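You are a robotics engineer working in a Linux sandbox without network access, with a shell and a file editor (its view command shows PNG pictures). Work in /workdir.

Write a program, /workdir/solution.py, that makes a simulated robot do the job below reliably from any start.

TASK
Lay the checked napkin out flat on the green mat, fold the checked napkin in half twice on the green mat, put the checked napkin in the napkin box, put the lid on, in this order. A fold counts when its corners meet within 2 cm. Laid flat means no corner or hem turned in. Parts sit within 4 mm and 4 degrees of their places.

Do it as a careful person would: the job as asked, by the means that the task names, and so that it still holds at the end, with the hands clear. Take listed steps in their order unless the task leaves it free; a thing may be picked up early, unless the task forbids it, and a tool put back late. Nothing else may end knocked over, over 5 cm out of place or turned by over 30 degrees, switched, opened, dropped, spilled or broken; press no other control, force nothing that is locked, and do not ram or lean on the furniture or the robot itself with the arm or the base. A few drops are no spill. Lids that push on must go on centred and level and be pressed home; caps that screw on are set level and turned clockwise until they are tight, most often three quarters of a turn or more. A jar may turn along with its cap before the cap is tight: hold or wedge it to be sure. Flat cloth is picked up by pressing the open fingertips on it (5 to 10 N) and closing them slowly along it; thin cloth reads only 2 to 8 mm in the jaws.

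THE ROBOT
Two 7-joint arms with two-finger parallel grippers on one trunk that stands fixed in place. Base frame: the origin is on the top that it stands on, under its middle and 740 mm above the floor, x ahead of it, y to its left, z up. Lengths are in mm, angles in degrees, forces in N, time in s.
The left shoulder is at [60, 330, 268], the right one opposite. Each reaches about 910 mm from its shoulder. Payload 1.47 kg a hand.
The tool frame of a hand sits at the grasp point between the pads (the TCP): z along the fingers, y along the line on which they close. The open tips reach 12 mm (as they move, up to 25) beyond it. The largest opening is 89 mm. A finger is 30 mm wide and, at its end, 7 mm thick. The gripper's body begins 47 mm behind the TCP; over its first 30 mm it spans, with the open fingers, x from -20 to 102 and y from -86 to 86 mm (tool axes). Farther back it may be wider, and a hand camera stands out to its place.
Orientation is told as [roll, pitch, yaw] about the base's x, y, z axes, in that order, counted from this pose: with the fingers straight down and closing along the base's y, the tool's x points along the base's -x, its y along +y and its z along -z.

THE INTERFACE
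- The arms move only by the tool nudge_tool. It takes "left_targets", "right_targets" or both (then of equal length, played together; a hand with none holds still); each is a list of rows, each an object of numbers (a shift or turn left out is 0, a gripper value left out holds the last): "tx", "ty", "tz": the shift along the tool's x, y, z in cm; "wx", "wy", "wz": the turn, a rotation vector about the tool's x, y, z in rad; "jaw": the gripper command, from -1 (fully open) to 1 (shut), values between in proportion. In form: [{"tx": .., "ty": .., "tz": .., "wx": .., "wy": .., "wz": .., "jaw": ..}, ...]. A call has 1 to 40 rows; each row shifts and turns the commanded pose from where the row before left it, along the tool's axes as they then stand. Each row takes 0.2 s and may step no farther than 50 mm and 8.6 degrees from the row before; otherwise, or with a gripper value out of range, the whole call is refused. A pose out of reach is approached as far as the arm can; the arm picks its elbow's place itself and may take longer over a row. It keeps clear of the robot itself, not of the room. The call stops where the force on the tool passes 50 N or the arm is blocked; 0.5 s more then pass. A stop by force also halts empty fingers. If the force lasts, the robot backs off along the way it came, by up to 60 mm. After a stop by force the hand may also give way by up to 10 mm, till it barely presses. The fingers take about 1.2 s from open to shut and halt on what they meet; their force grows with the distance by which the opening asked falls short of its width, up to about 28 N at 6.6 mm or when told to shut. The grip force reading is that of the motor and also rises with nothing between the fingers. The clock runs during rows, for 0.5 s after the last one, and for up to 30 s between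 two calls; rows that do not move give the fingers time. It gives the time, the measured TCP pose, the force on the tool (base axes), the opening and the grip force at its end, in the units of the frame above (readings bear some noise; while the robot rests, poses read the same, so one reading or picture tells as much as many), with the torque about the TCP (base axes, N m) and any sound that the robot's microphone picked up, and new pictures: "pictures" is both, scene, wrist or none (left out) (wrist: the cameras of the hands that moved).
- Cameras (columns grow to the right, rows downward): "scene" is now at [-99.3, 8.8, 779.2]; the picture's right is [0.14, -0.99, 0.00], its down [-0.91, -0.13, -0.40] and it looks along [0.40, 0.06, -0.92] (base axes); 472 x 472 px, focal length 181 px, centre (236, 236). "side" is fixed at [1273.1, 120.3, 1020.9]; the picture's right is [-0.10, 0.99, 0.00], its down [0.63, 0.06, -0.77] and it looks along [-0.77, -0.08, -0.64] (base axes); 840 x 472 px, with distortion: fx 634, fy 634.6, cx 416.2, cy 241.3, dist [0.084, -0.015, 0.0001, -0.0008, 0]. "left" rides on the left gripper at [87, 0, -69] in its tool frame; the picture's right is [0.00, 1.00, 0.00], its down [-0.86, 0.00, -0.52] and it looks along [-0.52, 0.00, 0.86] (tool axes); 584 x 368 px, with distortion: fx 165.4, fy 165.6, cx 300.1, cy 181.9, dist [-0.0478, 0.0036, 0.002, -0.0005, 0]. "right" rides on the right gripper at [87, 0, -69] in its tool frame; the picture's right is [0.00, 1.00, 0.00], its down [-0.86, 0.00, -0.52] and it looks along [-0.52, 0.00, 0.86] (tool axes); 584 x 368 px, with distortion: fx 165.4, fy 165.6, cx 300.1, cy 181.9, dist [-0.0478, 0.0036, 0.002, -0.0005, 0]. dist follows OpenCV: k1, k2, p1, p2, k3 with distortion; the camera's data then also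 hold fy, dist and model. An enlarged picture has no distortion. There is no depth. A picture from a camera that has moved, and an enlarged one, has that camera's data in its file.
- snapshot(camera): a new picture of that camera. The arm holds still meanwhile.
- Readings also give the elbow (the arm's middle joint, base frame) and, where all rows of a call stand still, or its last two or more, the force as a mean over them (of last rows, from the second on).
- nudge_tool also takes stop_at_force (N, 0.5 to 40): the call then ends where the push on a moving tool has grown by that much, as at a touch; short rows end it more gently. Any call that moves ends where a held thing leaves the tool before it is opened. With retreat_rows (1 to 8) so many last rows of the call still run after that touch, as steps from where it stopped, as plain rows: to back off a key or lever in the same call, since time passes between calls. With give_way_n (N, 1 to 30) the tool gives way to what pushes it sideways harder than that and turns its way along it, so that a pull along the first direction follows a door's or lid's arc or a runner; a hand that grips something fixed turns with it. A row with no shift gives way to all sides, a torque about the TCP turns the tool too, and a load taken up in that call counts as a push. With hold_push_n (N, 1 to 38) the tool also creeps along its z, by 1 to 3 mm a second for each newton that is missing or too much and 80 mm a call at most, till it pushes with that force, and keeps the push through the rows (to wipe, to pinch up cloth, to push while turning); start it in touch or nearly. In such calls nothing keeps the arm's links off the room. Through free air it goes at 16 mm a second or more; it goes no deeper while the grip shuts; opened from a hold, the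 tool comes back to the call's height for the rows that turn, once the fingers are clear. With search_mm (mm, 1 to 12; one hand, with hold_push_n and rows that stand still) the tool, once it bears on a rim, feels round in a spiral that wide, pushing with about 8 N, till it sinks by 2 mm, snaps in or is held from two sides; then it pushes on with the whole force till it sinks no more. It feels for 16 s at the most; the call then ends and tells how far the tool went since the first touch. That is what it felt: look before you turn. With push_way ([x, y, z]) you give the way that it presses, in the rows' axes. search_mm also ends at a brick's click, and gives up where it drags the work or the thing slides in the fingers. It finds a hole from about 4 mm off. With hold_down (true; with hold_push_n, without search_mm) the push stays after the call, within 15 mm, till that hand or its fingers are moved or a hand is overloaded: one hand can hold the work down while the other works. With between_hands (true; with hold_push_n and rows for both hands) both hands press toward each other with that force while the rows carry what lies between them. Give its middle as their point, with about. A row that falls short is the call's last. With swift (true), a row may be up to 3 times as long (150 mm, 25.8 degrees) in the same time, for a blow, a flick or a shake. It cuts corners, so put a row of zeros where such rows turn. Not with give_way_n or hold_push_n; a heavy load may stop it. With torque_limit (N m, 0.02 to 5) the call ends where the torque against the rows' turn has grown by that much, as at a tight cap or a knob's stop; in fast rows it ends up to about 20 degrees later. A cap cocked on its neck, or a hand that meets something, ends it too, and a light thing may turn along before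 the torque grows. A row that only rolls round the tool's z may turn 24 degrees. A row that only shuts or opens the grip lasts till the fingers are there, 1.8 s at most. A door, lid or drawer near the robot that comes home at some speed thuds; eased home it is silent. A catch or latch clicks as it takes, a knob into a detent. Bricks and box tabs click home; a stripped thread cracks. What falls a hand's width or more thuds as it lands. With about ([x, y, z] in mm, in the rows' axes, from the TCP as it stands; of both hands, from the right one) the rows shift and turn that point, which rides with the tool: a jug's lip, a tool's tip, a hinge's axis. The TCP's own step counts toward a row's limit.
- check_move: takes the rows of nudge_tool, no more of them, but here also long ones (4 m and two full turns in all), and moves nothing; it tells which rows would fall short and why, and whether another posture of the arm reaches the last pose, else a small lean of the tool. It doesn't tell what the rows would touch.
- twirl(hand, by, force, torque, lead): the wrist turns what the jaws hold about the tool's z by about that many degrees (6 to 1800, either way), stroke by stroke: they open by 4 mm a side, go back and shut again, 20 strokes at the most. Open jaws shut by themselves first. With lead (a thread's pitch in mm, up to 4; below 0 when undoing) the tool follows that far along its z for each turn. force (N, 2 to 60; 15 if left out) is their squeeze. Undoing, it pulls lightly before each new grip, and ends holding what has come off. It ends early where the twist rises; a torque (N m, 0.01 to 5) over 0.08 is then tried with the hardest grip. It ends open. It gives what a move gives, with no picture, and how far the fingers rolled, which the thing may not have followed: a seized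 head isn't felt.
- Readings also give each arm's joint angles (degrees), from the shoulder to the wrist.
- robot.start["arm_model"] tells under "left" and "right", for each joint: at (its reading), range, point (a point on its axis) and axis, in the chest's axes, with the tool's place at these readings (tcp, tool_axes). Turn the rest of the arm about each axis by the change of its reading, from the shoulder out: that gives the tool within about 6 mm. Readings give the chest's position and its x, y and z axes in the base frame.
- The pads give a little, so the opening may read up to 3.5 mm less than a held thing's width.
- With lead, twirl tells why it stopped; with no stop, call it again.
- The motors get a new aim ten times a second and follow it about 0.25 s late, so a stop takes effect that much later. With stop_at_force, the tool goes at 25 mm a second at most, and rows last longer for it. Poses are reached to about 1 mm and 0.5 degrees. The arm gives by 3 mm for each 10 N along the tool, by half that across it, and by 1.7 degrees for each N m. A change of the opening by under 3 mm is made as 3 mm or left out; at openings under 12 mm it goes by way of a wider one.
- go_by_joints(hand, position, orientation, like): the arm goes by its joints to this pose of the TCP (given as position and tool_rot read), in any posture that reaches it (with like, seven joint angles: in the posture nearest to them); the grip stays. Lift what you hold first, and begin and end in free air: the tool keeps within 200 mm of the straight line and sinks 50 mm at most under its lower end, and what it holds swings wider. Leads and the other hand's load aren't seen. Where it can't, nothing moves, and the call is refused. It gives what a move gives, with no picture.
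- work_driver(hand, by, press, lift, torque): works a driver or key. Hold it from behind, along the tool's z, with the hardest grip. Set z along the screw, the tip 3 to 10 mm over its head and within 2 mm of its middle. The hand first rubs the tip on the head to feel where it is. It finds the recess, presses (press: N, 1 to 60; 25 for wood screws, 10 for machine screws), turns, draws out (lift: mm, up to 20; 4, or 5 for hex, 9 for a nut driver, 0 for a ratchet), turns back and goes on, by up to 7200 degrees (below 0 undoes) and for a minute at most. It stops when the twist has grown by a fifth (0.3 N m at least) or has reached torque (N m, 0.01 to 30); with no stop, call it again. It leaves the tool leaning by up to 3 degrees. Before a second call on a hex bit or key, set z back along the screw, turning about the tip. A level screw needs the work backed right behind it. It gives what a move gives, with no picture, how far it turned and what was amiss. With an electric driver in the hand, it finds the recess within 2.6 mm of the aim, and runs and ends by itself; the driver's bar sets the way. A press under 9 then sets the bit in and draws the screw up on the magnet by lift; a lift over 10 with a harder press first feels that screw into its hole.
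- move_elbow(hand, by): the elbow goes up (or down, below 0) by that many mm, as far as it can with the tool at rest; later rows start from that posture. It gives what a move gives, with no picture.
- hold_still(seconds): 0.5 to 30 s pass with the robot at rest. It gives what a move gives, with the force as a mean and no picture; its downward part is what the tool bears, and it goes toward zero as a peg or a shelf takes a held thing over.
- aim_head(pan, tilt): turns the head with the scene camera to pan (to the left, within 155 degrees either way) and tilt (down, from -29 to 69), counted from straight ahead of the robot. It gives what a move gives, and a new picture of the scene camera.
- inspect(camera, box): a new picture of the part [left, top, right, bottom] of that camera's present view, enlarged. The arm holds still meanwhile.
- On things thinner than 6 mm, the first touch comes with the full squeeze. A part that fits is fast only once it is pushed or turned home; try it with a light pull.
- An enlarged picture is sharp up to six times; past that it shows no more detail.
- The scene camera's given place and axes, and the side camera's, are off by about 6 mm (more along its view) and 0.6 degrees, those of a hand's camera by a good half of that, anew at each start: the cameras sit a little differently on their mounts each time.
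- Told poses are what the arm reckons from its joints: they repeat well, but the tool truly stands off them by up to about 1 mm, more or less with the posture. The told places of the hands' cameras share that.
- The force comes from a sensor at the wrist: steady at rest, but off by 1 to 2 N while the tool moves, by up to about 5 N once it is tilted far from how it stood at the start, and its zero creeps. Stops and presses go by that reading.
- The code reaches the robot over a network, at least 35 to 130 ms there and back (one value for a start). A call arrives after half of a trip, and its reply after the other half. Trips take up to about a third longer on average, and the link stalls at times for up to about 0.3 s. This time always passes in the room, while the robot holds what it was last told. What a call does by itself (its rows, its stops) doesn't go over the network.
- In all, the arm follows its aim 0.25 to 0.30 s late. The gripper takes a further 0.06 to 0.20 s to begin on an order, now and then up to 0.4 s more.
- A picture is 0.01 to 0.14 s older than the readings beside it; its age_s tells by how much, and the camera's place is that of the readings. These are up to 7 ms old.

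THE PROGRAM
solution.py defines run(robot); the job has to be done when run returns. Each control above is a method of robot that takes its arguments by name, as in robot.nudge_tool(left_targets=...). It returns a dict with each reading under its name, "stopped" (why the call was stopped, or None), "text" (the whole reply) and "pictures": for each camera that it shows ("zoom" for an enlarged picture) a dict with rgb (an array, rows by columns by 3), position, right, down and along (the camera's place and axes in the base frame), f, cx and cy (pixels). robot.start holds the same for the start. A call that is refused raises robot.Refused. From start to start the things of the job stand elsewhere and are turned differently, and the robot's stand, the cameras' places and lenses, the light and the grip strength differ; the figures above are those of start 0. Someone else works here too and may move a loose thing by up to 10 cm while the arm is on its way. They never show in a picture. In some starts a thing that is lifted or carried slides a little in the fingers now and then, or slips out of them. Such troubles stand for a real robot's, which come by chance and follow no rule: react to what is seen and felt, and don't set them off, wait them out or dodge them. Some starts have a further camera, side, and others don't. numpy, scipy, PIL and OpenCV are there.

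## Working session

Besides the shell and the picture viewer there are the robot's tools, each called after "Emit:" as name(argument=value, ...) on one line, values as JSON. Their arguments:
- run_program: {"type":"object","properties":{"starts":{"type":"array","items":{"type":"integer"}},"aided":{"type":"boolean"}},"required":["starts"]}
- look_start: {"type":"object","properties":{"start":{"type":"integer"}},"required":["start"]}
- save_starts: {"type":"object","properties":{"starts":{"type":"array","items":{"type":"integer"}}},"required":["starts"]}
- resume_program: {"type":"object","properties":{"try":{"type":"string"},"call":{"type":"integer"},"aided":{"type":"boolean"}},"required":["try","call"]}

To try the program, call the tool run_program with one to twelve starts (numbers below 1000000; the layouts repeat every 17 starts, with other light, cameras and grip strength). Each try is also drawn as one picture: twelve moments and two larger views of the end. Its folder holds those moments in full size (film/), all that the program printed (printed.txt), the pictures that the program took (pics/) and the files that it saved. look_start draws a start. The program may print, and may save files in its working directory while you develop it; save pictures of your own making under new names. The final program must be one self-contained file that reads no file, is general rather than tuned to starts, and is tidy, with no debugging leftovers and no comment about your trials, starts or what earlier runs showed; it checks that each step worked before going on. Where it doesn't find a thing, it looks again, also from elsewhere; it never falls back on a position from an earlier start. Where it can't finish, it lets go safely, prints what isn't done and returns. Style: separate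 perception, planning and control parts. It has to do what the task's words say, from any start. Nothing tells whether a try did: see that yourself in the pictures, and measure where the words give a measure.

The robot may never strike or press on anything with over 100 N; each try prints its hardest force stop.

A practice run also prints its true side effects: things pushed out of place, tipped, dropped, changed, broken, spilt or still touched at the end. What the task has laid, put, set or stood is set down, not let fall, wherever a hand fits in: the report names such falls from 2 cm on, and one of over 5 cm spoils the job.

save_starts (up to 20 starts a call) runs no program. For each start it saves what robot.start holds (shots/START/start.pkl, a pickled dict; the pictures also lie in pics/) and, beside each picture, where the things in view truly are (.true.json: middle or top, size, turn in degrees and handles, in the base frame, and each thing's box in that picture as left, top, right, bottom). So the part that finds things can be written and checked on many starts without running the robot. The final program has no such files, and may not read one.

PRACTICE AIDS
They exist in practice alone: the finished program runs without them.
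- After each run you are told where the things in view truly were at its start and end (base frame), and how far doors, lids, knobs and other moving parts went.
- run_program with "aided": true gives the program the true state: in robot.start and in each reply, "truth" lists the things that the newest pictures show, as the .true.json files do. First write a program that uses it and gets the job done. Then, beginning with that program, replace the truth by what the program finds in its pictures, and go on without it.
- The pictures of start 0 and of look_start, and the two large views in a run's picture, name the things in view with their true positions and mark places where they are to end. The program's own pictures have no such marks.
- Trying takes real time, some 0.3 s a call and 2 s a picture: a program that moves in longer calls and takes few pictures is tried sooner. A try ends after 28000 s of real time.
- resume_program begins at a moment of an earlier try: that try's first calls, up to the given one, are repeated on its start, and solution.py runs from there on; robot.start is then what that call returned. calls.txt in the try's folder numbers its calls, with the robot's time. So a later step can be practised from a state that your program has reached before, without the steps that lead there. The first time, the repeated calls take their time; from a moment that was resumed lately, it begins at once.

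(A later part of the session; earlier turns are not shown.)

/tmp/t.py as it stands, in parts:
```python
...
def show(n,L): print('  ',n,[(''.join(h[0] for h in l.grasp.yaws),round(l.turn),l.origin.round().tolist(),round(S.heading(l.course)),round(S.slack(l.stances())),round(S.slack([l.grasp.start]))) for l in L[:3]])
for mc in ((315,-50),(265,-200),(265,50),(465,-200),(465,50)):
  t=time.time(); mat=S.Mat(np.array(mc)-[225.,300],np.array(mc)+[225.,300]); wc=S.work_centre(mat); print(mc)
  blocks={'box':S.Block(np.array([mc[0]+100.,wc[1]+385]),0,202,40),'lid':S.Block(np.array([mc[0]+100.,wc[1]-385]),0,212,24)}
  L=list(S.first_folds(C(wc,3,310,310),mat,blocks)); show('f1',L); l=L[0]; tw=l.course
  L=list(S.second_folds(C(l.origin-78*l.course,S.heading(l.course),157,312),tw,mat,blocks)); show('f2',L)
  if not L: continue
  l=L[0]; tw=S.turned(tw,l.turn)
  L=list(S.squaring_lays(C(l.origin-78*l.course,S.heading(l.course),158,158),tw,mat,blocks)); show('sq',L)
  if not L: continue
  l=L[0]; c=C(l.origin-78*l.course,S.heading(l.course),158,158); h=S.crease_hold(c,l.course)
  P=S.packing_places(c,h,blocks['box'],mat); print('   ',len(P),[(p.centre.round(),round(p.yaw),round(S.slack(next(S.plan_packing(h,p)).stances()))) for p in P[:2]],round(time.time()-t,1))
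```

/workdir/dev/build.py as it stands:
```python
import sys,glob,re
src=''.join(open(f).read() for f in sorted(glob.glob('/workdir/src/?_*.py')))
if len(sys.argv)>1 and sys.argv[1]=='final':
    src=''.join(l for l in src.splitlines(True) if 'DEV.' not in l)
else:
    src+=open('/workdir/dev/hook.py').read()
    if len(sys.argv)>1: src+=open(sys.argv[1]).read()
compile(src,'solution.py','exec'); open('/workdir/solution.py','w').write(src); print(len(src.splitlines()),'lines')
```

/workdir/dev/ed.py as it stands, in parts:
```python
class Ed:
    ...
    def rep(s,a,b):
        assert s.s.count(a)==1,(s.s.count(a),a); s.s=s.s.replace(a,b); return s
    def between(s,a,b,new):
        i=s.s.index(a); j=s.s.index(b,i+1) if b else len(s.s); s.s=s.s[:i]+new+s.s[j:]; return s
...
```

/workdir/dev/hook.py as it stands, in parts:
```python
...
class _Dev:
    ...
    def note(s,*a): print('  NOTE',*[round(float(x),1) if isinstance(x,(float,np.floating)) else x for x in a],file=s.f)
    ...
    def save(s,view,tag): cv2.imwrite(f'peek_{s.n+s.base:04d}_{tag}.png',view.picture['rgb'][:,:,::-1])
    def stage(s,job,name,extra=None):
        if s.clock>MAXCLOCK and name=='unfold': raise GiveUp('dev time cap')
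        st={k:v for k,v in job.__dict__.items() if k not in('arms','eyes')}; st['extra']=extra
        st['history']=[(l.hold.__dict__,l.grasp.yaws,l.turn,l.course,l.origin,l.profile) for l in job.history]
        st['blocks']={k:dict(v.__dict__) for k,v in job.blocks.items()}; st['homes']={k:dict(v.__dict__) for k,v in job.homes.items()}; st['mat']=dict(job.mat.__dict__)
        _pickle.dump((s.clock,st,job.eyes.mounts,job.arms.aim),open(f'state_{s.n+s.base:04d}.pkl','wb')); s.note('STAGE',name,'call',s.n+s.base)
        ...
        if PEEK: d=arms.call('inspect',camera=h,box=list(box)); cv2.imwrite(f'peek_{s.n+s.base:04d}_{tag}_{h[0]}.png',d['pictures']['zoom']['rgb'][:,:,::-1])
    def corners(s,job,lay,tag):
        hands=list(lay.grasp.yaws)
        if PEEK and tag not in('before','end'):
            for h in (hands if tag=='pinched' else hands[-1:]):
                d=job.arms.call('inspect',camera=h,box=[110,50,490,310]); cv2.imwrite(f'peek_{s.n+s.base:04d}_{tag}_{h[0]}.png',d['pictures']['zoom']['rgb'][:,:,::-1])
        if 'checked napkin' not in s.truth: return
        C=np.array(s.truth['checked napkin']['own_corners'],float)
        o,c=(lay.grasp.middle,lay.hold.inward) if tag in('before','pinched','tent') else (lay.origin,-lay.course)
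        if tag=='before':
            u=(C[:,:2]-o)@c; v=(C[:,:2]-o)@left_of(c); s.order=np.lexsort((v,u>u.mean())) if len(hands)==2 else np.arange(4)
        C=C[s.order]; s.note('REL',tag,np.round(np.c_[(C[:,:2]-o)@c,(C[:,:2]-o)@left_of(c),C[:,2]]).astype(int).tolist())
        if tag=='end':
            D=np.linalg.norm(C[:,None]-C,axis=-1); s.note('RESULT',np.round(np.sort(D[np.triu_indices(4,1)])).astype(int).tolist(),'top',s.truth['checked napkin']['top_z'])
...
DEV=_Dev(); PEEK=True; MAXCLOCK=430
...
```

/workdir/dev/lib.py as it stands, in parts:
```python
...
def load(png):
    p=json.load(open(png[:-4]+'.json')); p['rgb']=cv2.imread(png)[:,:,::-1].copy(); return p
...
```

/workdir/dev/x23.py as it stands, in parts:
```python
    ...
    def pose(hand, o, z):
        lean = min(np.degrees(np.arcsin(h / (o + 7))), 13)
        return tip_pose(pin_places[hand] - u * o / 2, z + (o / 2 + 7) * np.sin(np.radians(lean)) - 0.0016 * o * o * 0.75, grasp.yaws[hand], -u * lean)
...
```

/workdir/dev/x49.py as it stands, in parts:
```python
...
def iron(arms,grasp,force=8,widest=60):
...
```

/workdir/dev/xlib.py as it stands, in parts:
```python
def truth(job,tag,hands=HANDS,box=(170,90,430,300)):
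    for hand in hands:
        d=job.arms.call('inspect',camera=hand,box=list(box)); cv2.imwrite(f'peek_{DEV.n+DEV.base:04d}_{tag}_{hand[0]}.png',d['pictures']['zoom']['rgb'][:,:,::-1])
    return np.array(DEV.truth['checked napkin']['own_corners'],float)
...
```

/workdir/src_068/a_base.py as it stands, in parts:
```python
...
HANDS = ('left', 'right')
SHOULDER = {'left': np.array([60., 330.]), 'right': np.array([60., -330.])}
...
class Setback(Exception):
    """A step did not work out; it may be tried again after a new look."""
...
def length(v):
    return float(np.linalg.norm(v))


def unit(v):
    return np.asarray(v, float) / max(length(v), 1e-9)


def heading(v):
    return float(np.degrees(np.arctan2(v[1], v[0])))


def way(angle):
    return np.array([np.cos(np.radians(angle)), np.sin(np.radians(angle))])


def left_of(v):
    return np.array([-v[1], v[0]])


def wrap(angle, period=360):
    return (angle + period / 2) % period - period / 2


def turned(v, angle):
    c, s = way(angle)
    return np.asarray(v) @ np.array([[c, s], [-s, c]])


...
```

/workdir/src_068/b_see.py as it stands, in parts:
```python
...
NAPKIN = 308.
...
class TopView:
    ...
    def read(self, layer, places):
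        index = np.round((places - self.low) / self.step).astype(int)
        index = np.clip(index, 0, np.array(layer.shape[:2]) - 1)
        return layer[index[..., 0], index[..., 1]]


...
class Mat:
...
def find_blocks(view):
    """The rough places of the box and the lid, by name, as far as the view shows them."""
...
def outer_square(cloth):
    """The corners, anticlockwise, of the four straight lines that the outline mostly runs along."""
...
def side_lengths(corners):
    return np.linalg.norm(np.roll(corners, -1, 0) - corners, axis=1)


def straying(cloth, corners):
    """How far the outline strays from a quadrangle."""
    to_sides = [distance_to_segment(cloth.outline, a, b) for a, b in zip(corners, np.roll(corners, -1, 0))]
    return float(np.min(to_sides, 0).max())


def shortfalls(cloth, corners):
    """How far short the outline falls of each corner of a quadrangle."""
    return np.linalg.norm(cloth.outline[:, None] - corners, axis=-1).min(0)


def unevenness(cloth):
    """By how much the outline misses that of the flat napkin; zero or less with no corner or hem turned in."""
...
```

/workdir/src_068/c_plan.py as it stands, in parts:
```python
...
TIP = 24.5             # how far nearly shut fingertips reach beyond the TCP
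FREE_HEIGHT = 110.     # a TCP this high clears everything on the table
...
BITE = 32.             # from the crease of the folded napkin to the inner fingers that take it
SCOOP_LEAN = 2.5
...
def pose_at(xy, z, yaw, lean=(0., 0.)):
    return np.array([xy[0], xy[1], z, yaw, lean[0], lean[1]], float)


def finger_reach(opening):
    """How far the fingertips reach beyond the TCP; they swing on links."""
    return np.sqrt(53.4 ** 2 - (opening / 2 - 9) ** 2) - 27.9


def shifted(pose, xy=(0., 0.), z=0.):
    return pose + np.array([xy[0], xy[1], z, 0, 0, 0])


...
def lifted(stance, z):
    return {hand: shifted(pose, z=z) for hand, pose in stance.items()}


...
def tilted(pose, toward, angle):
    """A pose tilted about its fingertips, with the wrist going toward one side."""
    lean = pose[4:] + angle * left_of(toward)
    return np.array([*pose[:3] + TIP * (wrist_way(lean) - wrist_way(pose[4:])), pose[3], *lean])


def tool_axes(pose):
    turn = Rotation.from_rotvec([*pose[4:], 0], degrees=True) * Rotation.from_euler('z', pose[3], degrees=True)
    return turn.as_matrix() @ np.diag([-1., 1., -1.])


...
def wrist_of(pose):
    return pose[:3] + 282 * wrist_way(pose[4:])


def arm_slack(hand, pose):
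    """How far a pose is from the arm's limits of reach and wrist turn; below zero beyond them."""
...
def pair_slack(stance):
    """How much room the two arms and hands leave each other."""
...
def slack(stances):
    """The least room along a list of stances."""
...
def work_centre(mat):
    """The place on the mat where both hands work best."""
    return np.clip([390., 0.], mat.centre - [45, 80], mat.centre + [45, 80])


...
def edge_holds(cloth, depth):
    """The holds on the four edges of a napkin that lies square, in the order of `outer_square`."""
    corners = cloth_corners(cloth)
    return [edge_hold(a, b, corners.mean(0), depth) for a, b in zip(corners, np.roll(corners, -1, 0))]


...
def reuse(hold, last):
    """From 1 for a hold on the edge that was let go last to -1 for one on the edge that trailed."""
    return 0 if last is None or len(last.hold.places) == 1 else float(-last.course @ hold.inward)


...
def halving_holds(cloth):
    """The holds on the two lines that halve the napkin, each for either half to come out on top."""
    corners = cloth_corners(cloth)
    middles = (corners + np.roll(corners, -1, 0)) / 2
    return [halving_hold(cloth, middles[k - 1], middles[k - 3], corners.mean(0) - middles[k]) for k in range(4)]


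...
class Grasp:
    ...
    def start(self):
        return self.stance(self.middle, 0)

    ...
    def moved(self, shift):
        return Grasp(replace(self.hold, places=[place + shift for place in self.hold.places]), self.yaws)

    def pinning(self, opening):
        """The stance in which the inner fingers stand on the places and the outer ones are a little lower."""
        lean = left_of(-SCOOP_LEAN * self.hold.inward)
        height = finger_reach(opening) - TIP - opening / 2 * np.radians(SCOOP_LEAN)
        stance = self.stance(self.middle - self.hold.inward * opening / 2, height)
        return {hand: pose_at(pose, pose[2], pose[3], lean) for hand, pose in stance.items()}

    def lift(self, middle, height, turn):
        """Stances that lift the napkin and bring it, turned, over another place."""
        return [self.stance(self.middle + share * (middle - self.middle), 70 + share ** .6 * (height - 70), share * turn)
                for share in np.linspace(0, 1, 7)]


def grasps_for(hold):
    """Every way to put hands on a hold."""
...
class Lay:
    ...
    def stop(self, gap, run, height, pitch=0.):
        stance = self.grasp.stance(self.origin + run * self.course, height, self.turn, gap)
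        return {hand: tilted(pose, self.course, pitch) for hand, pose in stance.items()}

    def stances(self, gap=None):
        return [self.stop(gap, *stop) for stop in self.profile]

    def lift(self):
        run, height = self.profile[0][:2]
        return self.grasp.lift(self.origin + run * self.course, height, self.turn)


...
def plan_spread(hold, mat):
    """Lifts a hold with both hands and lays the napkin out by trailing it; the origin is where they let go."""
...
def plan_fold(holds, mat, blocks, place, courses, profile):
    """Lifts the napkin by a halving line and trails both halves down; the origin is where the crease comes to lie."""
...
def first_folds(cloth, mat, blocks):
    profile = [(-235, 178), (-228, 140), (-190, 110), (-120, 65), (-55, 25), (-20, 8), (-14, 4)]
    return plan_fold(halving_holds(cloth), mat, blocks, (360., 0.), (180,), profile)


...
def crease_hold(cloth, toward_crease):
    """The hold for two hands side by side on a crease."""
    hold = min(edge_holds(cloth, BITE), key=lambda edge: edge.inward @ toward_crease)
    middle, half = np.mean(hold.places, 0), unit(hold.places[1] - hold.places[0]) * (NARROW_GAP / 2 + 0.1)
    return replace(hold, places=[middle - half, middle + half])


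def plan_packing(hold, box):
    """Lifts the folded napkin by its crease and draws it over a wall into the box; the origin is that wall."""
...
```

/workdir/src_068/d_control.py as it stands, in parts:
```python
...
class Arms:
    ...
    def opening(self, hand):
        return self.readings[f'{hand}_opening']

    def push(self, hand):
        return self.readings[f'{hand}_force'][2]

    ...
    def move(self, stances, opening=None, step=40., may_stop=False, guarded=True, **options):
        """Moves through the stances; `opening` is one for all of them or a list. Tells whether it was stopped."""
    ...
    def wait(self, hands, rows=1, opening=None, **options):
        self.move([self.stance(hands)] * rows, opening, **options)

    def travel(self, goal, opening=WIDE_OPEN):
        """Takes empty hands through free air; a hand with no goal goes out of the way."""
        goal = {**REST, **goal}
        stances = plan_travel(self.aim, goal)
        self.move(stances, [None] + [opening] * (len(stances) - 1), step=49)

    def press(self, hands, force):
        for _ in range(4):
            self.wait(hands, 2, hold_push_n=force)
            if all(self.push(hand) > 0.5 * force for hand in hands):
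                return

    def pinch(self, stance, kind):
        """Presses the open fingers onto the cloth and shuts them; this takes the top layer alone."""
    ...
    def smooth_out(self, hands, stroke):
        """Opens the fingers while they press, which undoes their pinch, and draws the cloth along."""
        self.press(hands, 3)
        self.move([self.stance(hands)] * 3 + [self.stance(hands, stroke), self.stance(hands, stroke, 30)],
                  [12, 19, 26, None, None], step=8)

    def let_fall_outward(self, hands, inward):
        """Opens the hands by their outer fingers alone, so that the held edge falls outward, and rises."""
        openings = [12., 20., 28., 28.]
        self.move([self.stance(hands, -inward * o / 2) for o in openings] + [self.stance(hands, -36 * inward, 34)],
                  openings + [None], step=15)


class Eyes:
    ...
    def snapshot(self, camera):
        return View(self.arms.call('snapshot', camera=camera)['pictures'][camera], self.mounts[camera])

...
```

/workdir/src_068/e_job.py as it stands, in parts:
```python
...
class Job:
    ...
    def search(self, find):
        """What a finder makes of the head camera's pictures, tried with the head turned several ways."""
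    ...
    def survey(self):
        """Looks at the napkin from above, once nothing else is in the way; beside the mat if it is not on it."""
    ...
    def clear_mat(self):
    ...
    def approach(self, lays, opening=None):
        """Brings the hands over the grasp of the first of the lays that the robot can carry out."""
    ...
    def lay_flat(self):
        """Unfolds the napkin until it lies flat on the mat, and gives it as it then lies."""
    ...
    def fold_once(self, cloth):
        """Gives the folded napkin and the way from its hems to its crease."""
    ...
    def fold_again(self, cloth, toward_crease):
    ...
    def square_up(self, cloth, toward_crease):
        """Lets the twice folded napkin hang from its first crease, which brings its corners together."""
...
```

View /workdir/v/m.png

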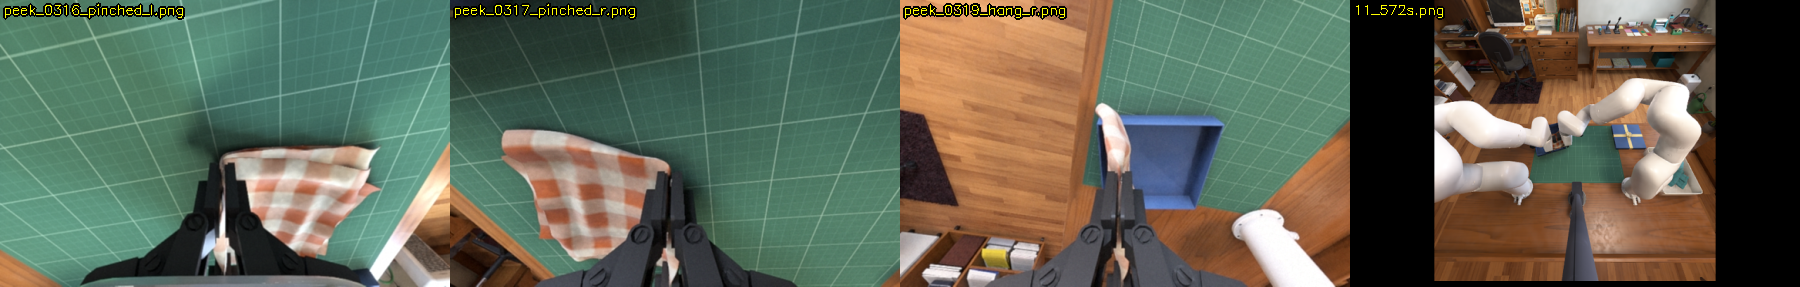

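```bash
cd /workdir; sed -n 110,262p src/b_see.py; grep -n "clutter" runs/068_start{5,11}/log.txt | cut -c1-400
```

```text
        """How far the outermost of the points lies inside the mat."""
        return float(min((points - self.low).min(), (self.high - points).min()))


def find_mat(view):
    top = TopView(view, TABLE_LOW, TABLE_HIGH, step=3.)
    green = tidy(is_green(cv2.GaussianBlur(top.rgb, (0, 0), 1)), cv2.MORPH_OPEN, 3)
    contour = largest_contour(tidy(green, cv2.MORPH_DILATE, 31))
    if contour is None:
        return None
    places = top.xy[green & top.inside(top.places(contour))]
    mat = Mat(np.percentile(places, 0.2, 0) - top.step, np.percentile(places, 99.8, 0) + top.step)
    return mat if min(mat.high - mat.low) > 380 else None


def find_blocks(view):
    """The rough places of the box and the lid, by name, as far as the view shows them."""
    top = TopView(view, TABLE_LOW, TABLE_HIGH, z=LID.top + 6, step=4.)
    blue = is_blue(top.rgb).astype(np.float32)
    best, best_yaw = np.zeros_like(blue), np.zeros_like(blue)
    grid = np.stack(np.meshgrid(*[np.arange(-46, 47) * top.step] * 2, indexing='ij'), -1)
    for yaw in range(0, 90, 3):
        out = np.abs(turned(grid, -yaw)).max(-1)
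        rim, around = (out > 84) & (out < 105), (out > 109) & (out < 128)
        pattern = (rim / rim.sum() - 0.5 * around / around.sum()).astype(np.float32)
        match = cv2.filter2D(blue, -1, pattern, borderType=cv2.BORDER_CONSTANT)
        best_yaw[match > best] = yaw
        best = np.maximum(best, match)
    found = {}
    for _ in range(2):
        peak = np.unravel_index(best.argmax(), best.shape)
        if best[peak] < 0.42:
            break
        centre, yaw = top.xy[peak], float(best_yaw[peak])
        name = 'lid' if has_ribbon(top, centre, yaw) else 'box'
        found.setdefault(name, replace(LID if name == 'lid' else BOX, centre=centre, yaw=yaw))
        best[np.linalg.norm(top.xy - centre, axis=-1) < 190] = 0
    return found


def has_ribbon(top, centre, yaw):
    """Whether a bright cross runs over a blue square."""
    blue = is_blue(top.rgb)
    bright = ~blue & ~is_green(top.rgb) & (top.rgb.sum(-1) > 120)
    runs, offsets = np.arange(30, 80, 4)[:, None, None], np.arange(-28, 29, 4)[None, :, None]
    arms = fields = 0
    for along in (way(yaw + 90 * k) for k in range(4)):
        arms += top.read(bright, centre + runs * along + offsets * left_of(along)).any(1).mean() > 0.7
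        fields += top.read(blue, centre + (48 + offsets / 3) * (along + left_of(along))).mean() > 0.7
    return arms >= 3 and fields >= 2


def block_edges(view, block, reach):
    """Where the outline of a blue block runs in a picture, within `reach` mm of where it is expected.

    Gives, for each find, the two vertices and the share between them, the pixel and its normal.
    """
    vertices = block.vertices()
    foot = view.origin[:2]
    shadow = foot + (vertices[:, :2] - foot) * (view.origin[2] / (view.origin[2] - vertices[:, 2:]))
    hull = cv2.convexHull(shadow.astype(np.float32), returnPoints=False)[:, 0]
    finds = []
    for a, b in zip(hull, np.roll(hull, -1)):
        if a % 4 == b % 4:
            continue
        shares = np.linspace(0.06, 0.94, 30)
        points = vertices[a] + shares[:, None] * (vertices[b] - vertices[a])
        outward = at_height(normal_toward((vertices[b] - vertices[a])[:2], points[15, :2] - block.centre), 0)
        pixels = view.project(points)
        tangent = view.project(points + unit(vertices[b] - vertices[a])) - pixels
        outer = view.project(points + outward) - pixels
        for share, pixel, along, out in zip(shares, pixels, tangent, outer):
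            if np.isfinite([pixel, along, out]).all():
                normal = normal_toward(along, out)
                shift = blue_step(view, pixel, normal, max(reach * (out @ normal), 2.))
                if shift is not None:
                    finds.append((a, b, share, *(pixel + shift * normal), *normal))
    return np.array(finds).reshape(-1, 7)


def blue_step(view, pixel, normal, reach):
    """How many pixels along a normal blue gives way to another colour, or None."""
    steps = np.arange(-reach - 3, reach + 3.01, 0.25)
    rgb = view.colours((pixel + steps[:, None] * normal)[None])[0]
    blue, lit = is_blue(rgb), rgb.sum(-1) > 45
    ends = [i for i in range(10, len(steps) - 11)
            if blue[i - 6:i + 1].all() and not blue[i + 1:i + 9].any() and lit[i + 10]]
    if not ends:
        return None
    i = min(ends, key=lambda k: abs(steps[k]))
    span = rgb[i - 9:i + 10]
    inner, outer = span[:2].mean(0), span[-2:].mean(0)
    mix = (span - inner) @ (outer - inner) / max((outer - inner) @ (outer - inner), 1.)
    return steps[i + 9] + 0.125 - 0.25 * np.clip(mix, 0, 1).sum()


def edge_misfit(view, block, finds):
    vertices = block.vertices()
    a, b = vertices[finds[:, 0].astype(int)], vertices[finds[:, 1].astype(int)]
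    pixels = view.project(a + finds[:, 2:3] * (b - a))
    return np.nan_to_num(((pixels - finds[:, 3:5]) * finds[:, 5:7]).sum(1), nan=200.)


def fit_block(pictures, block, mount, calibrate=False, reaches=(30, 12, 5, 3)):
    """Fits a block to its outline in the pictures, and with `calibrate` the camera's mount too.

    Gives the block and the mount, or None where too little of the outline agrees.
    """
    def unpack(x):
        fitted = replace(block, centre=block.centre + x[:2], yaw=block.yaw + x[2], side=block.side + x[3])
        return fitted, mount + x[4:] if calibrate else mount

    def misfit(x):
        fitted, corrected = unpack(x)
        parts = [edge_misfit(View(p, corrected), fitted, f) for p, f in zip(pictures, finds)]
        return np.concatenate(parts + [x[3:] * prior])

    prior = np.array([1.] + ([0.15] * 3 + [1.5] * 3) * calibrate)
    x = np.zeros(3 + len(prior))
    for reach in reaches:
        fitted, corrected = unpack(x)
        finds = [block_edges(View(p, corrected), fitted, reach) for p in pictures]
        if sum(map(len, finds)) < 30:
            return None
        x = least_squares(misfit, x, loss='soft_l1' if reach > 10 else 'cauchy', f_scale=0.5).x
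    agreeing = np.vstack(finds)[np.abs(misfit(x)[:-len(prior)]) < 1.5]
    sides = np.bincount(agreeing[:, 0].astype(int) % 4, minlength=4)
    return unpack(x) if np.sort(sides)[1] >= 6 else None


def find_clutter(view, mat, block):
    """The convex outlines of the other things that stand on the wood round a block."""
    top = TopView(view, (110, block.centre[1] - 450), (mat.high[0] + 30, block.centre[1] + 450), step=4.)
    wood = top.seen & ~top.inside(replace(block, side=block.side + 50).corners())
    wood &= np.maximum(mat.low - top.xy, top.xy - mat.high).max(-1) > 16
    for shoulder in SHOULDER.values():
        wood &= np.linalg.norm(top.xy - shoulder, axis=-1) > 110
    tint, light = warmth(top.rgb), top.rgb.sum(-1)
    tint, light = tint / np.percentile(tint[wood], 70), light / np.median(light[wood])
    pale = tidy(wood & (tint < 0.5) & (light > 0.7) & ~is_blue(top.rgb), cv2.MORPH_CLOSE, 3)
    count, labels = cv2.connectedComponents(tidy(pale, cv2.MORPH_OPEN, 3).astype(np.uint8))
    outlines = []
    for blob in (labels == k for k in range(1, count)):
        grown = tidy(blob, cv2.MORPH_DILATE, 7)
        glare = (wood & grown & (np.abs(tint - 0.6) < 0.1)).sum() > 0.4 * (wood & grown & ~blob).sum()
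        if blob.sum() > 60 and np.percentile(light[blob], 75) > 1 and not glare:
            outlines.append(top.places(cv2.approxPolyDP(cv2.convexHull(largest_contour(grown)), 1, True)))
    return outlines


# ----- napkin -------------------------------------------------------------------------

OUTLINE_STEP = 2.
runs/068_start5/log.txt:50:  NOTE clutter []
runs/068_start5/log.txt:71:  NOTE clutter [[[110.0, -507.846849774533], [302.0, -507.846849774533], [346.0, -515.846849774533], [354.0, -523.846849774533], [358.0, -715.846849774533], [334.0, -763.846849774533], [186.0, -763.846849774533], [110.0, -559.846849774533]]]
runs/068_start11/log.txt:50:  NOTE clutter []
runs/068_start11/log.txt:71:  NOTE clutter [[[154.0, -634.797093338799], [190.0, -566.797093338799], [206.0, -558.797093338799], [222.0, -578.797093338799], [218.0, -634.797093338799]]]
```

```bash
cd /workdir/dev; cat ed.py; cat > e71.py <<'EOF'
from ed import Ed
c=Ed('c')
c.rep("""SCOOP_LEAN = 2.5
""","""SCOOP_LEAN = 3.2
IRONED = 58.           # from a hem to the fingers that pin the cloth while the others stroke it
TOW = 55.              # how far the folded napkin is towed to make a ridge stand up across it
""")
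c.rep("""DEEP_GRIP_PROFILE = [(-215, 165), (-208, 120), (-170, 92), (-110, 54), (-60, 24), (-34, 9)]
""","")
c.between("def tilted(","def tool_axes(","")
c.rep("""    splay: float = 0.                   # how far the hands lean away from each other
""","")
c.rep("""        z = height + TIP + 15 * np.radians(self.hold.splay)
        return {hand: tilted(pose_at(middle + offset, z, yaw + turn), unit(offset), self.hold.splay)
                for (hand, yaw), offset in zip(self.yaws.items(), offsets)}
""","""        return {hand: pose_at(middle + offset, height + TIP, yaw + turn)
                for (hand, yaw), offset in zip(self.yaws.items(), offsets)}
""")
c.between("    def pinning(self","    def lift(self, middle",'''    def pinning(self, opening, lean=0.):
        """The stance in which the inner fingers stand on the places; leaning, the outer ones are a little lower."""
        height = finger_reach(opening) - TIP - opening / 2 * np.radians(lean)
        stance = self.stance(self.middle - self.hold.inward * opening / 2, height)
        return {hand: pose_at(pose, pose[2], pose[3], left_of(-lean * self.hold.inward)) for hand, pose in stance.items()}

''')
c.rep("""    Each stop of the profile has a run, a height and perhaps an angle by which the wrists go ahead.
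""","""    Each stop of the profile has a run and a height. The profiles sink slowly while the hem meets the
    mat, so that it is brushed backward and cannot be folded under.
""")
c.between("    def stop(self, gap","    def lift(self):",'''    def stances(self, gap=None):
        return [self.grasp.stance(self.origin + run * self.course, height, self.turn, gap)
                for run, height in self.profile]

''')
c.rep("run, height = self.profile[0][:2]","run, height = self.profile[0]")
c.rep("([(-65, 30), (-30, 5), (-25, 3)] if hold.kind == 'hem' else [(-35, 42), (8, hold.depth - 4), (-10, 7)])","[(-50, 30), (-18, 5), (-10, 3)] if hold.kind == 'hem' else [(-35, 42), (8, hold.depth - 4), (-10, 7)]")
c.rep("(65, 25, -15)):","(90, 65, 40, 10)):")
c.rep("[(-travel, drop + 17), (12 - travel, drop - 13), (-0.55 * travel, 0.56 * drop)] + ending","[(-travel, drop + 17), (6 - travel, drop - 4), (spare + 40 - travel, drop - 38)] + ending")
c.rep("(150 if diagonal else 25) * abs(way(course)[1]) + 3 * rank - spare","(150 if diagonal else 25) * abs(way(course)[1]) + 3 * rank - 0.7 * spare")
c.rep("""def facing(xy):""",'''def plan_ironing(cloth, last):
    """Grasps on two opposite hems that reach all four corners; the hem that was let go last comes first."""
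    holds = edge_holds(cloth, IRONED)
    pairs = []
    for k in sorted(range(4), key=lambda k: -reuse(holds[k], last)):
        grasps = [max(grasps_for(hold), key=lambda grasp: slack([grasp.start, grasp.pinning(STROKE)]), default=None)
                  for hold in (holds[k], holds[k - 2])]
        pairs.append([grasp for grasp in grasps if grasp and slack([grasp.pinning(STROKE)]) > 3])
    return max(pairs, key=len)


def facing(xy):''')
c.rep("TOW = 55. ","STROKE = 72.           # the opening at the end of that stroke\nTOW = 55. ")
c.rep("turned(outline * [1.5, 1] - [NAPKIN / 8, 0], course)","turned(outline * [2, 1] - [NAPKIN / 4, 0], course)")
c.between("def first_folds(","def crease_hold(",'''def first_folds(cloth, mat, blocks):
    """The lays that leave the folded napkin pointing away from the robot."""
    profile = [(-285, 178), (-280, 154), (-160, 118), (-70, 38), (-22, 8), (-14, 4)]
    return plan_fold(halving_holds(cloth), mat, blocks, (390., -20.), (90, -90), profile)


def second_folds(cloth, toward_crease, mat, blocks):
    """The lays across the first fold, which leave room for the box; their holds begin at its crease."""
    holds = sorted(halving_holds(cloth), key=lambda hold: hold.width)[:2]
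    holds = [replace(hold, places=sorted(hold.places, key=lambda place: -place @ toward_crease)) for hold in holds]
    profile = [(-290, 165), (-285, 141), (-165, 103), (-75, 30), (-34, 9)]
    return plan_fold(holds, mat, blocks, (385., -100.), (180,), profile)


''')
c.rep("def plan_packing(hold, box):","def plan_packing(grasps, box):")
c.rep("""    for grasp, k in itertools.product(grasps_for(hold), range(4)):""","""    for grasp, k in itertools.product(grasps, range(4)):""")
c.rep("lay = next(plan_packing(hold, place), None)","lay = next(plan_packing(grasps_for(hold), place), None)")
c.save()

b=Ed('b')
b.rep("def is_folded(cloth, times):",'''def is_spread(cloth):
    """Whether the outline shows no more than the curls and waves that pinches leave."""
    corners = outer_square(cloth)
    return (side_lengths(corners).min() > NAPKIN - 30 and straying(cloth, corners) < 15
            and shortfalls(cloth, corners).max() < 18)


def is_folded(cloth, times):''')
b.save()

d=Ed('d')
d.between("    def press(self","    def pinch(self",'''    def press(self, stance, force):
        """Lets the fingers bear on the cloth, and tells how far each hand has gone from the stance's height."""
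        for _ in range(4):
            self.wait(stance, 2, hold_push_n=force)
            if all(self.push(hand) > 0.5 * force for hand in stance):
                break
        return {hand: self.aim[hand][2] - pose[2] for hand, pose in stance.items()}

''')
d.rep("grasp.moved(drawn * grasp.hold.inward).pinning(max(opening, 4)) for opening, drawn in steps]","grasp.moved(drawn * grasp.hold.inward).pinning(max(opening, 4), SCOOP_LEAN)\n                       for opening, drawn in steps]")
d.rep("start = grasp.pinning(widest)","start = grasp.pinning(widest, SCOOP_LEAN)")
d.rep("""        self.press(start, 5)
        sink = {hand: self.aim[hand][2] - pose[2] for hand, pose in start.items()}
""","""        sink = self.press(start, 5)
""")
d.between("    def smooth_out(","    def let_fall_outward(",'''    def iron(self, grasp):
        """Pins the cloth with the inner fingers while the outer ones stroke it flat, out past its hem."""
        openings = [*np.linspace(12, STROKE, 11), STROKE]
        start, *_ = stances = [grasp.pinning(opening) for opening in openings]
        self.travel(lifted(start, FREE_HEIGHT - TIP), openings[0])
        self.move([lifted(start, 16), lifted(start, 2.5)])
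        sink = self.press(start, 8)
        self.move([{hand: shifted(pose, z=sink[hand]) for hand, pose in stance.items()} for stance in stances], openings)
        self.move([self.stance(start, z=30)])

''')
d.save()

e=Ed('e')
e.rep("""        arms.move(lay.stances(gap), step=25)
        if lay.hold.kind == 'hem':
            arms.smooth_out(hands, 25 * lay.course)
""","""        arms.move(lay.stances(gap), step=32)
        if lay.hold.kind == 'hem':
            arms.let_fall_outward(hands, -lay.course)
""")
e.rep("""        touches = setbacks = 0
        for attempt in range(30):
            try:
                cloth = self.survey()
                DEV.stage(self, 'unfold')
""","""        touches = setbacks = 0
        for attempt in range(30):
            try:
                cloth = self.survey()
                DEV.stage(self, 'unfold')
                if is_spread(cloth):
                    DEV.note('spread', unevenness(cloth))
                    for grasp in plan_ironing(cloth, self.history[-1] if self.history else None):
                        self.arms.iron(grasp)
                    cloth = self.survey()
""")
e.rep("""        self.arms.move(lay.stances(), step=15)
        DEV.corners(self, lay, 'landed')
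        self.arms.let_fall_outward(HANDS, -lay.course)
        return self.survey()""","""        self.arms.move(lay.stances(), step=24)
        DEV.corners(self, lay, 'landed')
        self.arms.let_fall_outward(HANDS, -lay.course)
        return self.survey()""")
e.rep("tow = 30 * unit","tow = TOW * unit")
e.rep("for height in (18, 14, 10):","for height in (17, 12):")
e.rep("if arms.opening(leader) > 2.05 and","if arms.opening(leader) > 1.85 and")
e.rep("arms.move([arms.stance(HANDS, tow)], step=8)","arms.move([arms.stance(HANDS, tow)], step=10)")
e.rep("for aside, height in ((0, 18), (7, 14), (-7, 14)):","for aside, height in ((0, 17), (7, 13), (-7, 13)):")
e.rep("""        DEV.stage(self, 'folded twice', turned(toward_crease, lay.turn))""","""        DEV.stage(self, 'folded twice', lay.course)""")
e.rep("        return cloth, turned(toward_crease, lay.turn)\n","        return cloth, lay.course\n")
e.between("    def square_up(","    # ----- packing","")
e.rep("                cloth, toward_crease = self.square_up(cloth, toward_crease)\n","")
e.rep("""    def pack(self, cloth, toward_crease):""",'''    def follow_box(self, lay):
        """Looks at the box past the hanging napkin, and gives the lay anew if the box has been moved."""
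        for attempt in range(3):
            views = [self.eyes.snapshot(hand) for hand in HANDS]
            seen = [block for block in (find_blocks(view).get('box') for view in views) if block]
            DEV.note('box seen', seen, self.blocks['box'])
            if not seen or min(length(block.centre - self.blocks['box'].centre) for block in seen) < 12:
                return lay
            self.blocks['box'] = seen[0]
            lay = next(plan_packing([lay.grasp], seen[0]), None)
            if lay is None:
                break
            self.arms.move(lay.stances()[:1], step=25)
        raise Setback('the box has been moved out of reach')

    def pack(self, cloth, toward_crease):''')
e.rep("self.approach(plan_packing(hold, self.blocks['box']), BITE + 10)","self.approach(plan_packing(grasps_for(hold), self.blocks['box']), BITE + 10)")
e.rep("""        DEV.corners(self, lay, 'hang')
        self.arms.move(lay.stances(), step=15)
        DEV.corners(self, lay, 'landed')
        self.arms.let_fall_outward(HANDS, -lay.course)
        box =""","""        lay = self.follow_box(lay)
        DEV.corners(self, lay, 'hang')
        self.arms.move(lay.stances()[:-3], step=18)
        self.arms.move(lay.stances()[-3:], step=10, stop_at_force=8)
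        DEV.corners(self, lay, 'landed')
        self.arms.let_fall_outward(HANDS, -lay.course)
        box =""")
e.save()
EOF
PYTHONPATH=. python3 e71.py; cd ..; sed -i 's/^def corners(s,job/&/' dev/hook.py; cat > dev/x47.py <<'EOF'

MAXCLOCK=340
_if=is_folded
def spread(n):
    C=np.array(DEV.truth['checked napkin']['own_corners'],float); D=np.linalg.norm(C[:,None]-C,axis=-1); return np.sort(D[np.triu_indices(4,1)])[1 if n==1 else 5]
def is_folded(cloth,times):
    DEV.note('INFO is_folded',_if(cloth,times)); return True
def experiment(robot):
    job=Job(robot); job.clear_mat()
    try: cloth=job.lay_flat()
    except GiveUp:
        cloth=job.survey()
        if cloth.share<0.88: return
    DEV.stage(job,'flat')
    cloth,toward=job.fold_once(cloth); cloth,toward=job.fold_again(cloth,toward)
    if spread(2)>70: return
    job.pack(cloth,toward)
EOF
python3 dev/build.py dev/x47.py; python3 - <<'EOF'
s=open('/tmp/t.py').read()
a=s.index("  l=L[0]; tw=S.turned"); b=s.index("  l=L[0]; c=C(")
s=s[:a]+s[b:]
s=s.replace("S.plan_packing(h,p)","S.plan_packing(S.grasps_for(h),p)")
s=s.replace("  L=list(S.first_folds","""  for k,h in enumerate(S.edge_holds(C(wc,3,310,310),15)): print('  spread',k,[(l.profile[0][0],round(S.heading(l.course)),l.origin.round().tolist()) for l in list(S.plan_spread(h,mat))[:2]],end='')
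  print(); print('  iron',len(S.plan_ironing(C(wc,3,310,310),None)),len(S.plan_ironing(C(wc-[50,0],3,310,310),None)))
  L=list(S.first_folds""")
open('/tmp/t.py','w').write(s)
EOF
python3 /tmp/t.py
```

```text
class Ed:
    def __init__(s,name):
        import glob; s.p=glob.glob(f'/workdir/src/{name}_*.py')[0]; s.s=open(s.p).read()
    def rep(s,a,b):
        assert s.s.count(a)==1,(s.s.count(a),a); s.s=s.s.replace(a,b); return s
    def between(s,a,b,new):
        i=s.s.index(a); j=s.s.index(b,i+1) if b else len(s.s); s.s=s.s[:i]+new+s.s[j:]; return s
    def save(s): open(s.p,'w').write(s.s)
2035 lines
(315, -50)
  spread 0 [(-345, 180, [221.0, 0.0]), (-345, 0, [499.0, 0.0])]  spread 1 [(-345, 180, [221.0, 0.0]), (-345, 180, [221.0, 0.0])]  spread 2 [(-345, 0, [499.0, 0.0]), (-345, 180, [221.0, 0.0])]  spread 3 [(-345, 0, [499.0, 0.0]), (-345, 0, [509.0, 30.0])]
  iron 2 2
   f1 [('lr', -1, [353.0, 92.0], 92, 7, 82), ('lr', -1, [353.0, 92.0], 92, 7, 32), ('lr', -1, [353.0, 92.0], 92, 4, 11)]
   f2 [('lr', -12, [309.0, -86.0], 169, 9, 18), ('lr', -12, [284.0, -86.0], 169, 16, 18), ('lr', -8, [309.0, -56.0], 173, 18, 18)]Traceback (most recent call last):
  File "/tmp/t.py", line 17, in <module>
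    P=S.packing_places(c,h,blocks['box'],mat); print('   ',len(P),[(p.centre.round(),round(p.yaw),round(S.slack(next(S.plan_packing(S.grasps_for(h),p)).stances()))) for p in P[:2]],round(time.time()-t,1))
  File "/workdir/solution.py", line 1257, in packing_places
    lay = next(plan_packing(grasps_for(hold), place), None)
               ~~~~~~~~~~~~^^^^^^^^^^^^^^^^^^^^^^^^^
  File "/workdir/solution.py", line 1245, in plan_packing
    turn = wrap(heading(-course) - heading(hold.inward))
                                           ^^^^
NameError: name 'hold' is not defined. Did you mean: 'Hold'?
```

```bash
cd /workdir; sed -i 's/turn = wrap(heading(-course) - heading(hold.inward))\n        options.append((abs(turn)/X/' src/c_plan.py; python3 - <<'EOF'
s=open('/workdir/src/c_plan.py').read()
s=s.replace("""        turn = wrap(heading(-course) - heading(hold.inward))
        options.append((abs(turn), Lay""","""        turn = wrap(heading(-course) - heading(grasp.hold.inward))
        options.append((abs(turn), Lay""")
open('/workdir/src/c_plan.py','w').write(s)
EOF
python3 dev/build.py dev/x47.py; python3 /tmp/t.py; cat > /tmp/t2.py <<'EOF'
exec(open('/tmp/t.py').read().split('for mc in')[0])
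mat=S.Mat(np.array([315,-50])-[225.,300],np.array([315,-50])+[225.,300]); wc=S.work_centre(mat)
h=S.edge_holds(C(wc,3,310,310),15)[1]; print(h)
for g in S.grasps_for(h):
  for x in (560,590,620,650):
    st=g.stance(np.array([x,0.]),312,-3); print(g.yaws,x,[round(S.arm_slack(k,p)) for k,p in st.items()],round(S.pair_slack(st)),[round(720-S.length(S.wrist_of(p)-[*S.SHOULDER[k],268])) for k,p in st.items()])
EOF
python3 /tmp/t2.py
```

```text
2035 lines
(315, -50)
  spread 0 [(-345, 180, [221.0, 0.0]), (-345, 0, [499.0, 0.0])]  spread 1 [(-345, 180, [221.0, 0.0]), (-345, 180, [221.0, 0.0])]  spread 2 [(-345, 0, [499.0, 0.0]), (-345, 180, [221.0, 0.0])]  spread 3 [(-345, 0, [499.0, 0.0]), (-345, 0, [509.0, 30.0])]
  iron 2 2
   f1 [('lr', -1, [353.0, 92.0], 92, 7, 82), ('lr', -1, [353.0, 92.0], 92, 7, 32), ('lr', -1, [353.0, 92.0], 92, 4, 11)]
   f2 [('lr', -12, [309.0, -86.0], 169, 9, 18), ('lr', -12, [284.0, -86.0], 169, 16, 18), ('lr', -8, [309.0, -56.0], 173, 18, 18)]
    18 [(array([371., 145.]), 16, 16), (array([346., 145.]), 16, 15)] 1.5
(265, -200)
  spread 0 []  spread 1 []  spread 2 []  spread 3 []
  iron 2 1
   f1 []
Hold(kind='hem', places=[array([213. , 130.5]), array([ 227.4, -145.1])], inward=array([1. , 0.1]), depth=15, width=310.0, closing=None)
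{'left': -267.0, 'right': -87.0} 560 [80, 80] 16 [80, 80]
{'left': -267.0, 'right': -87.0} 590 [56, 56] 16 [56, 56]
{'left': -267.0, 'right': -87.0} 620 [32, 32] 16 [32, 32]
{'left': -267.0, 'right': -87.0} 650 [7, 7] 16 [7, 7]
{'left': -267.0, 'right': -267.0} 560 [80, 41] 96 [80, 80]
{'left': -267.0, 'right': -267.0} 590 [56, 42] 96 [56, 56]
{'left': -267.0, 'right': -267.0} 620 [32, 32] 96 [32, 32]
{'left': -267.0, 'right': -267.0} 650 [7, 7] 96 [7, 7]
{'left': -87.0, 'right': -87.0} 560 [41, 80] 96 [80, 80]
{'left': -87.0, 'right': -87.0} 590 [42, 56] 96 [56, 56]
{'left': -87.0, 'right': -87.0} 620 [32, 32] 96 [32, 32]
{'left': -87.0, 'right': -87.0} 650 [7, 7] 96 [7, 7]
{'left': -87.0, 'right': -267.0} 560 [41, 41] 171 [80, 80]
{'left': -87.0, 'right': -267.0} 590 [42, 42] 171 [56, 56]
{'left': -87.0, 'right': -267.0} 620 [32, 32] 171 [32, 32]
{'left': -87.0, 'right': -267.0} 650 [7, 7] 171 [7, 7]Traceback (most recent call last):
  File "/tmp/t.py", line 13, in <module>
    L=list(S.first_folds(C(wc,3,310,310),mat,blocks)); show('f1',L); l=L[0]; tw=l.course
                                                                       ~^^^
IndexError: list index out of range
```

```bash
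cd /workdir; sed -n '/^def plan_spread/,/^def plan_unf/p' src/c_plan.py; grep -n "^NAPKIN\|^STRIPE" src/a_base.py; cat > /tmp/t2.py <<'EOF'
exec(open('/tmp/t.py').read().split('for mc in')[0])
import glob,re
for d in sorted(glob.glob('/workdir/runs/022_start*/log.txt')+glob.glob('/workdir/runs/068_start*/log.txt')):
    m=re.search(r'mat Mat\(low=array\(\[(.*?)\]\), high=array\(\[(.*?)\]',open(d).read())
    if m: print(d.split('/')[3],((np.array(eval(m[1]))+eval(m[2]))/2).round(),end='; ')
EOF
python3 /tmp/t2.py; ls shots | head -30; python3 - <<'EOF'
import json,glob
for s in range(17):
    f=glob.glob(f'/workdir/shots/{s}/pics/*scene*.true.json')
    if f:
        d=json.load(open(f[0])); d=d if isinstance(d,list) else d.get('things',d)
        print(s,[(t['name'][:3],[round(x) for x in (t.get('centre') or t.get('top'))[:2]]) for t in d if t['name'] in('green mat','napkin box','bow lid','checked napkin') and (t.get('centre') or t.get('top'))])
EOF
```

```text
def plan_spread(hold, mat):
    """Lifts a hold with both hands and lays the napkin out by trailing it; the origin is where they let go."""
    diagonal = hold.width > NAPKIN
    drop = (260 if diagonal else NAPKIN) - hold.depth
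    ending = [(-50, 30), (-18, 5), (-10, 3)] if hold.kind == 'hem' else [(-35, 42), (8, hold.depth - 4), (-10, 7)]
    middles = [np.clip(work_centre(mat) + shift, mat.centre - [55, 115], mat.centre + [55, 115])
               for shift in ((0, 0), (-50, 0), (50, 30), (-50, -60), (0, 60), (50, 90))]
    options = []
    for grasp, course, spare in itertools.product(grasps_for(hold), (180, 0, 90, -90), (90, 65, 40, 10)):
        turn = wrap(course + 180 - heading(hold.inward))
        travel = drop + spare + 10
        profile = [(-travel, drop + 17), (6 - travel, drop - 4), (spare + 40 - travel, drop - 38)] + ending
        for rank, middle in enumerate(middles):
            lay = Lay(grasp, turn, way(course), middle + (NAPKIN / 2 - hold.depth) * way(course), profile)
            cost = 0.2 * abs(turn) + (150 if diagonal else 25) * abs(way(course)[1]) + 3 * rank - 0.7 * spare
            options.append((cost, lay))
    return feasible(options, lambda lay: lay.stances(hold.width - 2 * INSET))


def plan_unfolding(holds, mat):
022_start0 [ 264. -100.]; 022_start12 [266. -50.]; 022_start14 [ 417. -150.]; 022_start15 [ 466. -200.]; 022_start3 [315.  -2.]; 022_start4 [266.  51.]; 022_start7 [414.  -2.]; 022_start9 [315. -48.]; 068_start0 [ 264. -100.]; 068_start1 [364.   2.]; 068_start10 [ 414. -100.]; 068_start11 [364.   0.]; 068_start12 [266. -50.]; 068_start2 [364.  54.]; 068_start3 [315.   0.]; 068_start4 [264.  52.]; 068_start5 [363. -48.]; 068_start6 [ 414. -150.]; 068_start7 [414.  -2.]; 068_start9 [315. -50.]; 0
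1
10
11
12
13
14
15
16
2
3
4
5
6
7
8
9
0 [('che', [336, -126]), ('gre', [265, -100]), ('nap', [253, 158]), ('nap', [253, 158]), ('bow', [307, -322])]
1 [('che', [405, -17]), ('gre', [365, 0]), ('nap', [404, 256]), ('nap', [404, 256]), ('bow', [346, -241])]
2 [('che', [410, 13]), ('gre', [365, 50]), ('nap', [456, 231]), ('nap', [456, 231]), ('bow', [358, -209])]
3 [('che', [316, 19]), ('gre', [315, 0]), ('nap', [345, 248]), ('nap', [345, 248]), ('bow', [368, -260])]
4 [('che', [270, 39]), ('gre', [265, 50]), ('nap', [288, 306]), ('nap', [288, 306]), ('bow', [280, -213])]
5 [('che', [448, -49]), ('gre', [365, -50]), ('nap', [398, 225]), ('nap', [398, 225]), ('bow', [436, -314])]
6 [('che', [474, -90]), ('gre', [415, -150]), ('nap', [416, 122]), ('nap', [416, 122]), ('bow', [394, -446])]
7 [('che', [375, -5]), ('gre', [415, 0]), ('nap', [516, 263]), ('nap', [516, 263]), ('bow', [467, -303])]
8 [('che', [383, -50]), ('gre', [315, -50]), ('nap', [309, 169]), ('nap', [309, 169]), ('bow', [294, -331])]
9 [('che', [324, -57]), ('gre', [315, -50]), ('nap', [337, 121]), ('nap', [337, 121]), ('bow', [318, -288])]
10 [('che', [415, -133]), ('gre', [415, -100]), ('nap', [378, 108]), ('nap', [378, 108]), ('bow', [363, -360])]
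11 [('che', [395, 33]), ('gre', [365, 0]), ('nap', [398, 247]), ('nap', [398, 247]), ('bow', [342, -184])]
12 [('che', [239, -25]), ('gre', [265, -50]), ('nap', [312, 223]), ('nap', [312, 223]), ('bow', [390, -433])]
13 [('che', [353, -42]), ('gre', [365, -50]), ('nap', [341, 155]), ('nap', [341, 155]), ('bow', [458, -328])]
14 [('che', [410, -187]), ('gre', [415, -150]), ('nap', [431, 63]), ('nap', [431, 63]), ('bow', [411, -434])]
15 [('che', [538, -164]), ('gre', [465, -200]), ('nap', [453, 89]), ('nap', [453, 89]), ('bow', [510, -434])]
16 [('che', [456, -157]), ('gre', [465, -200]), ('nap', [518, 37]), ('nap', [518, 37]), ('bow', [442, -468])]
```

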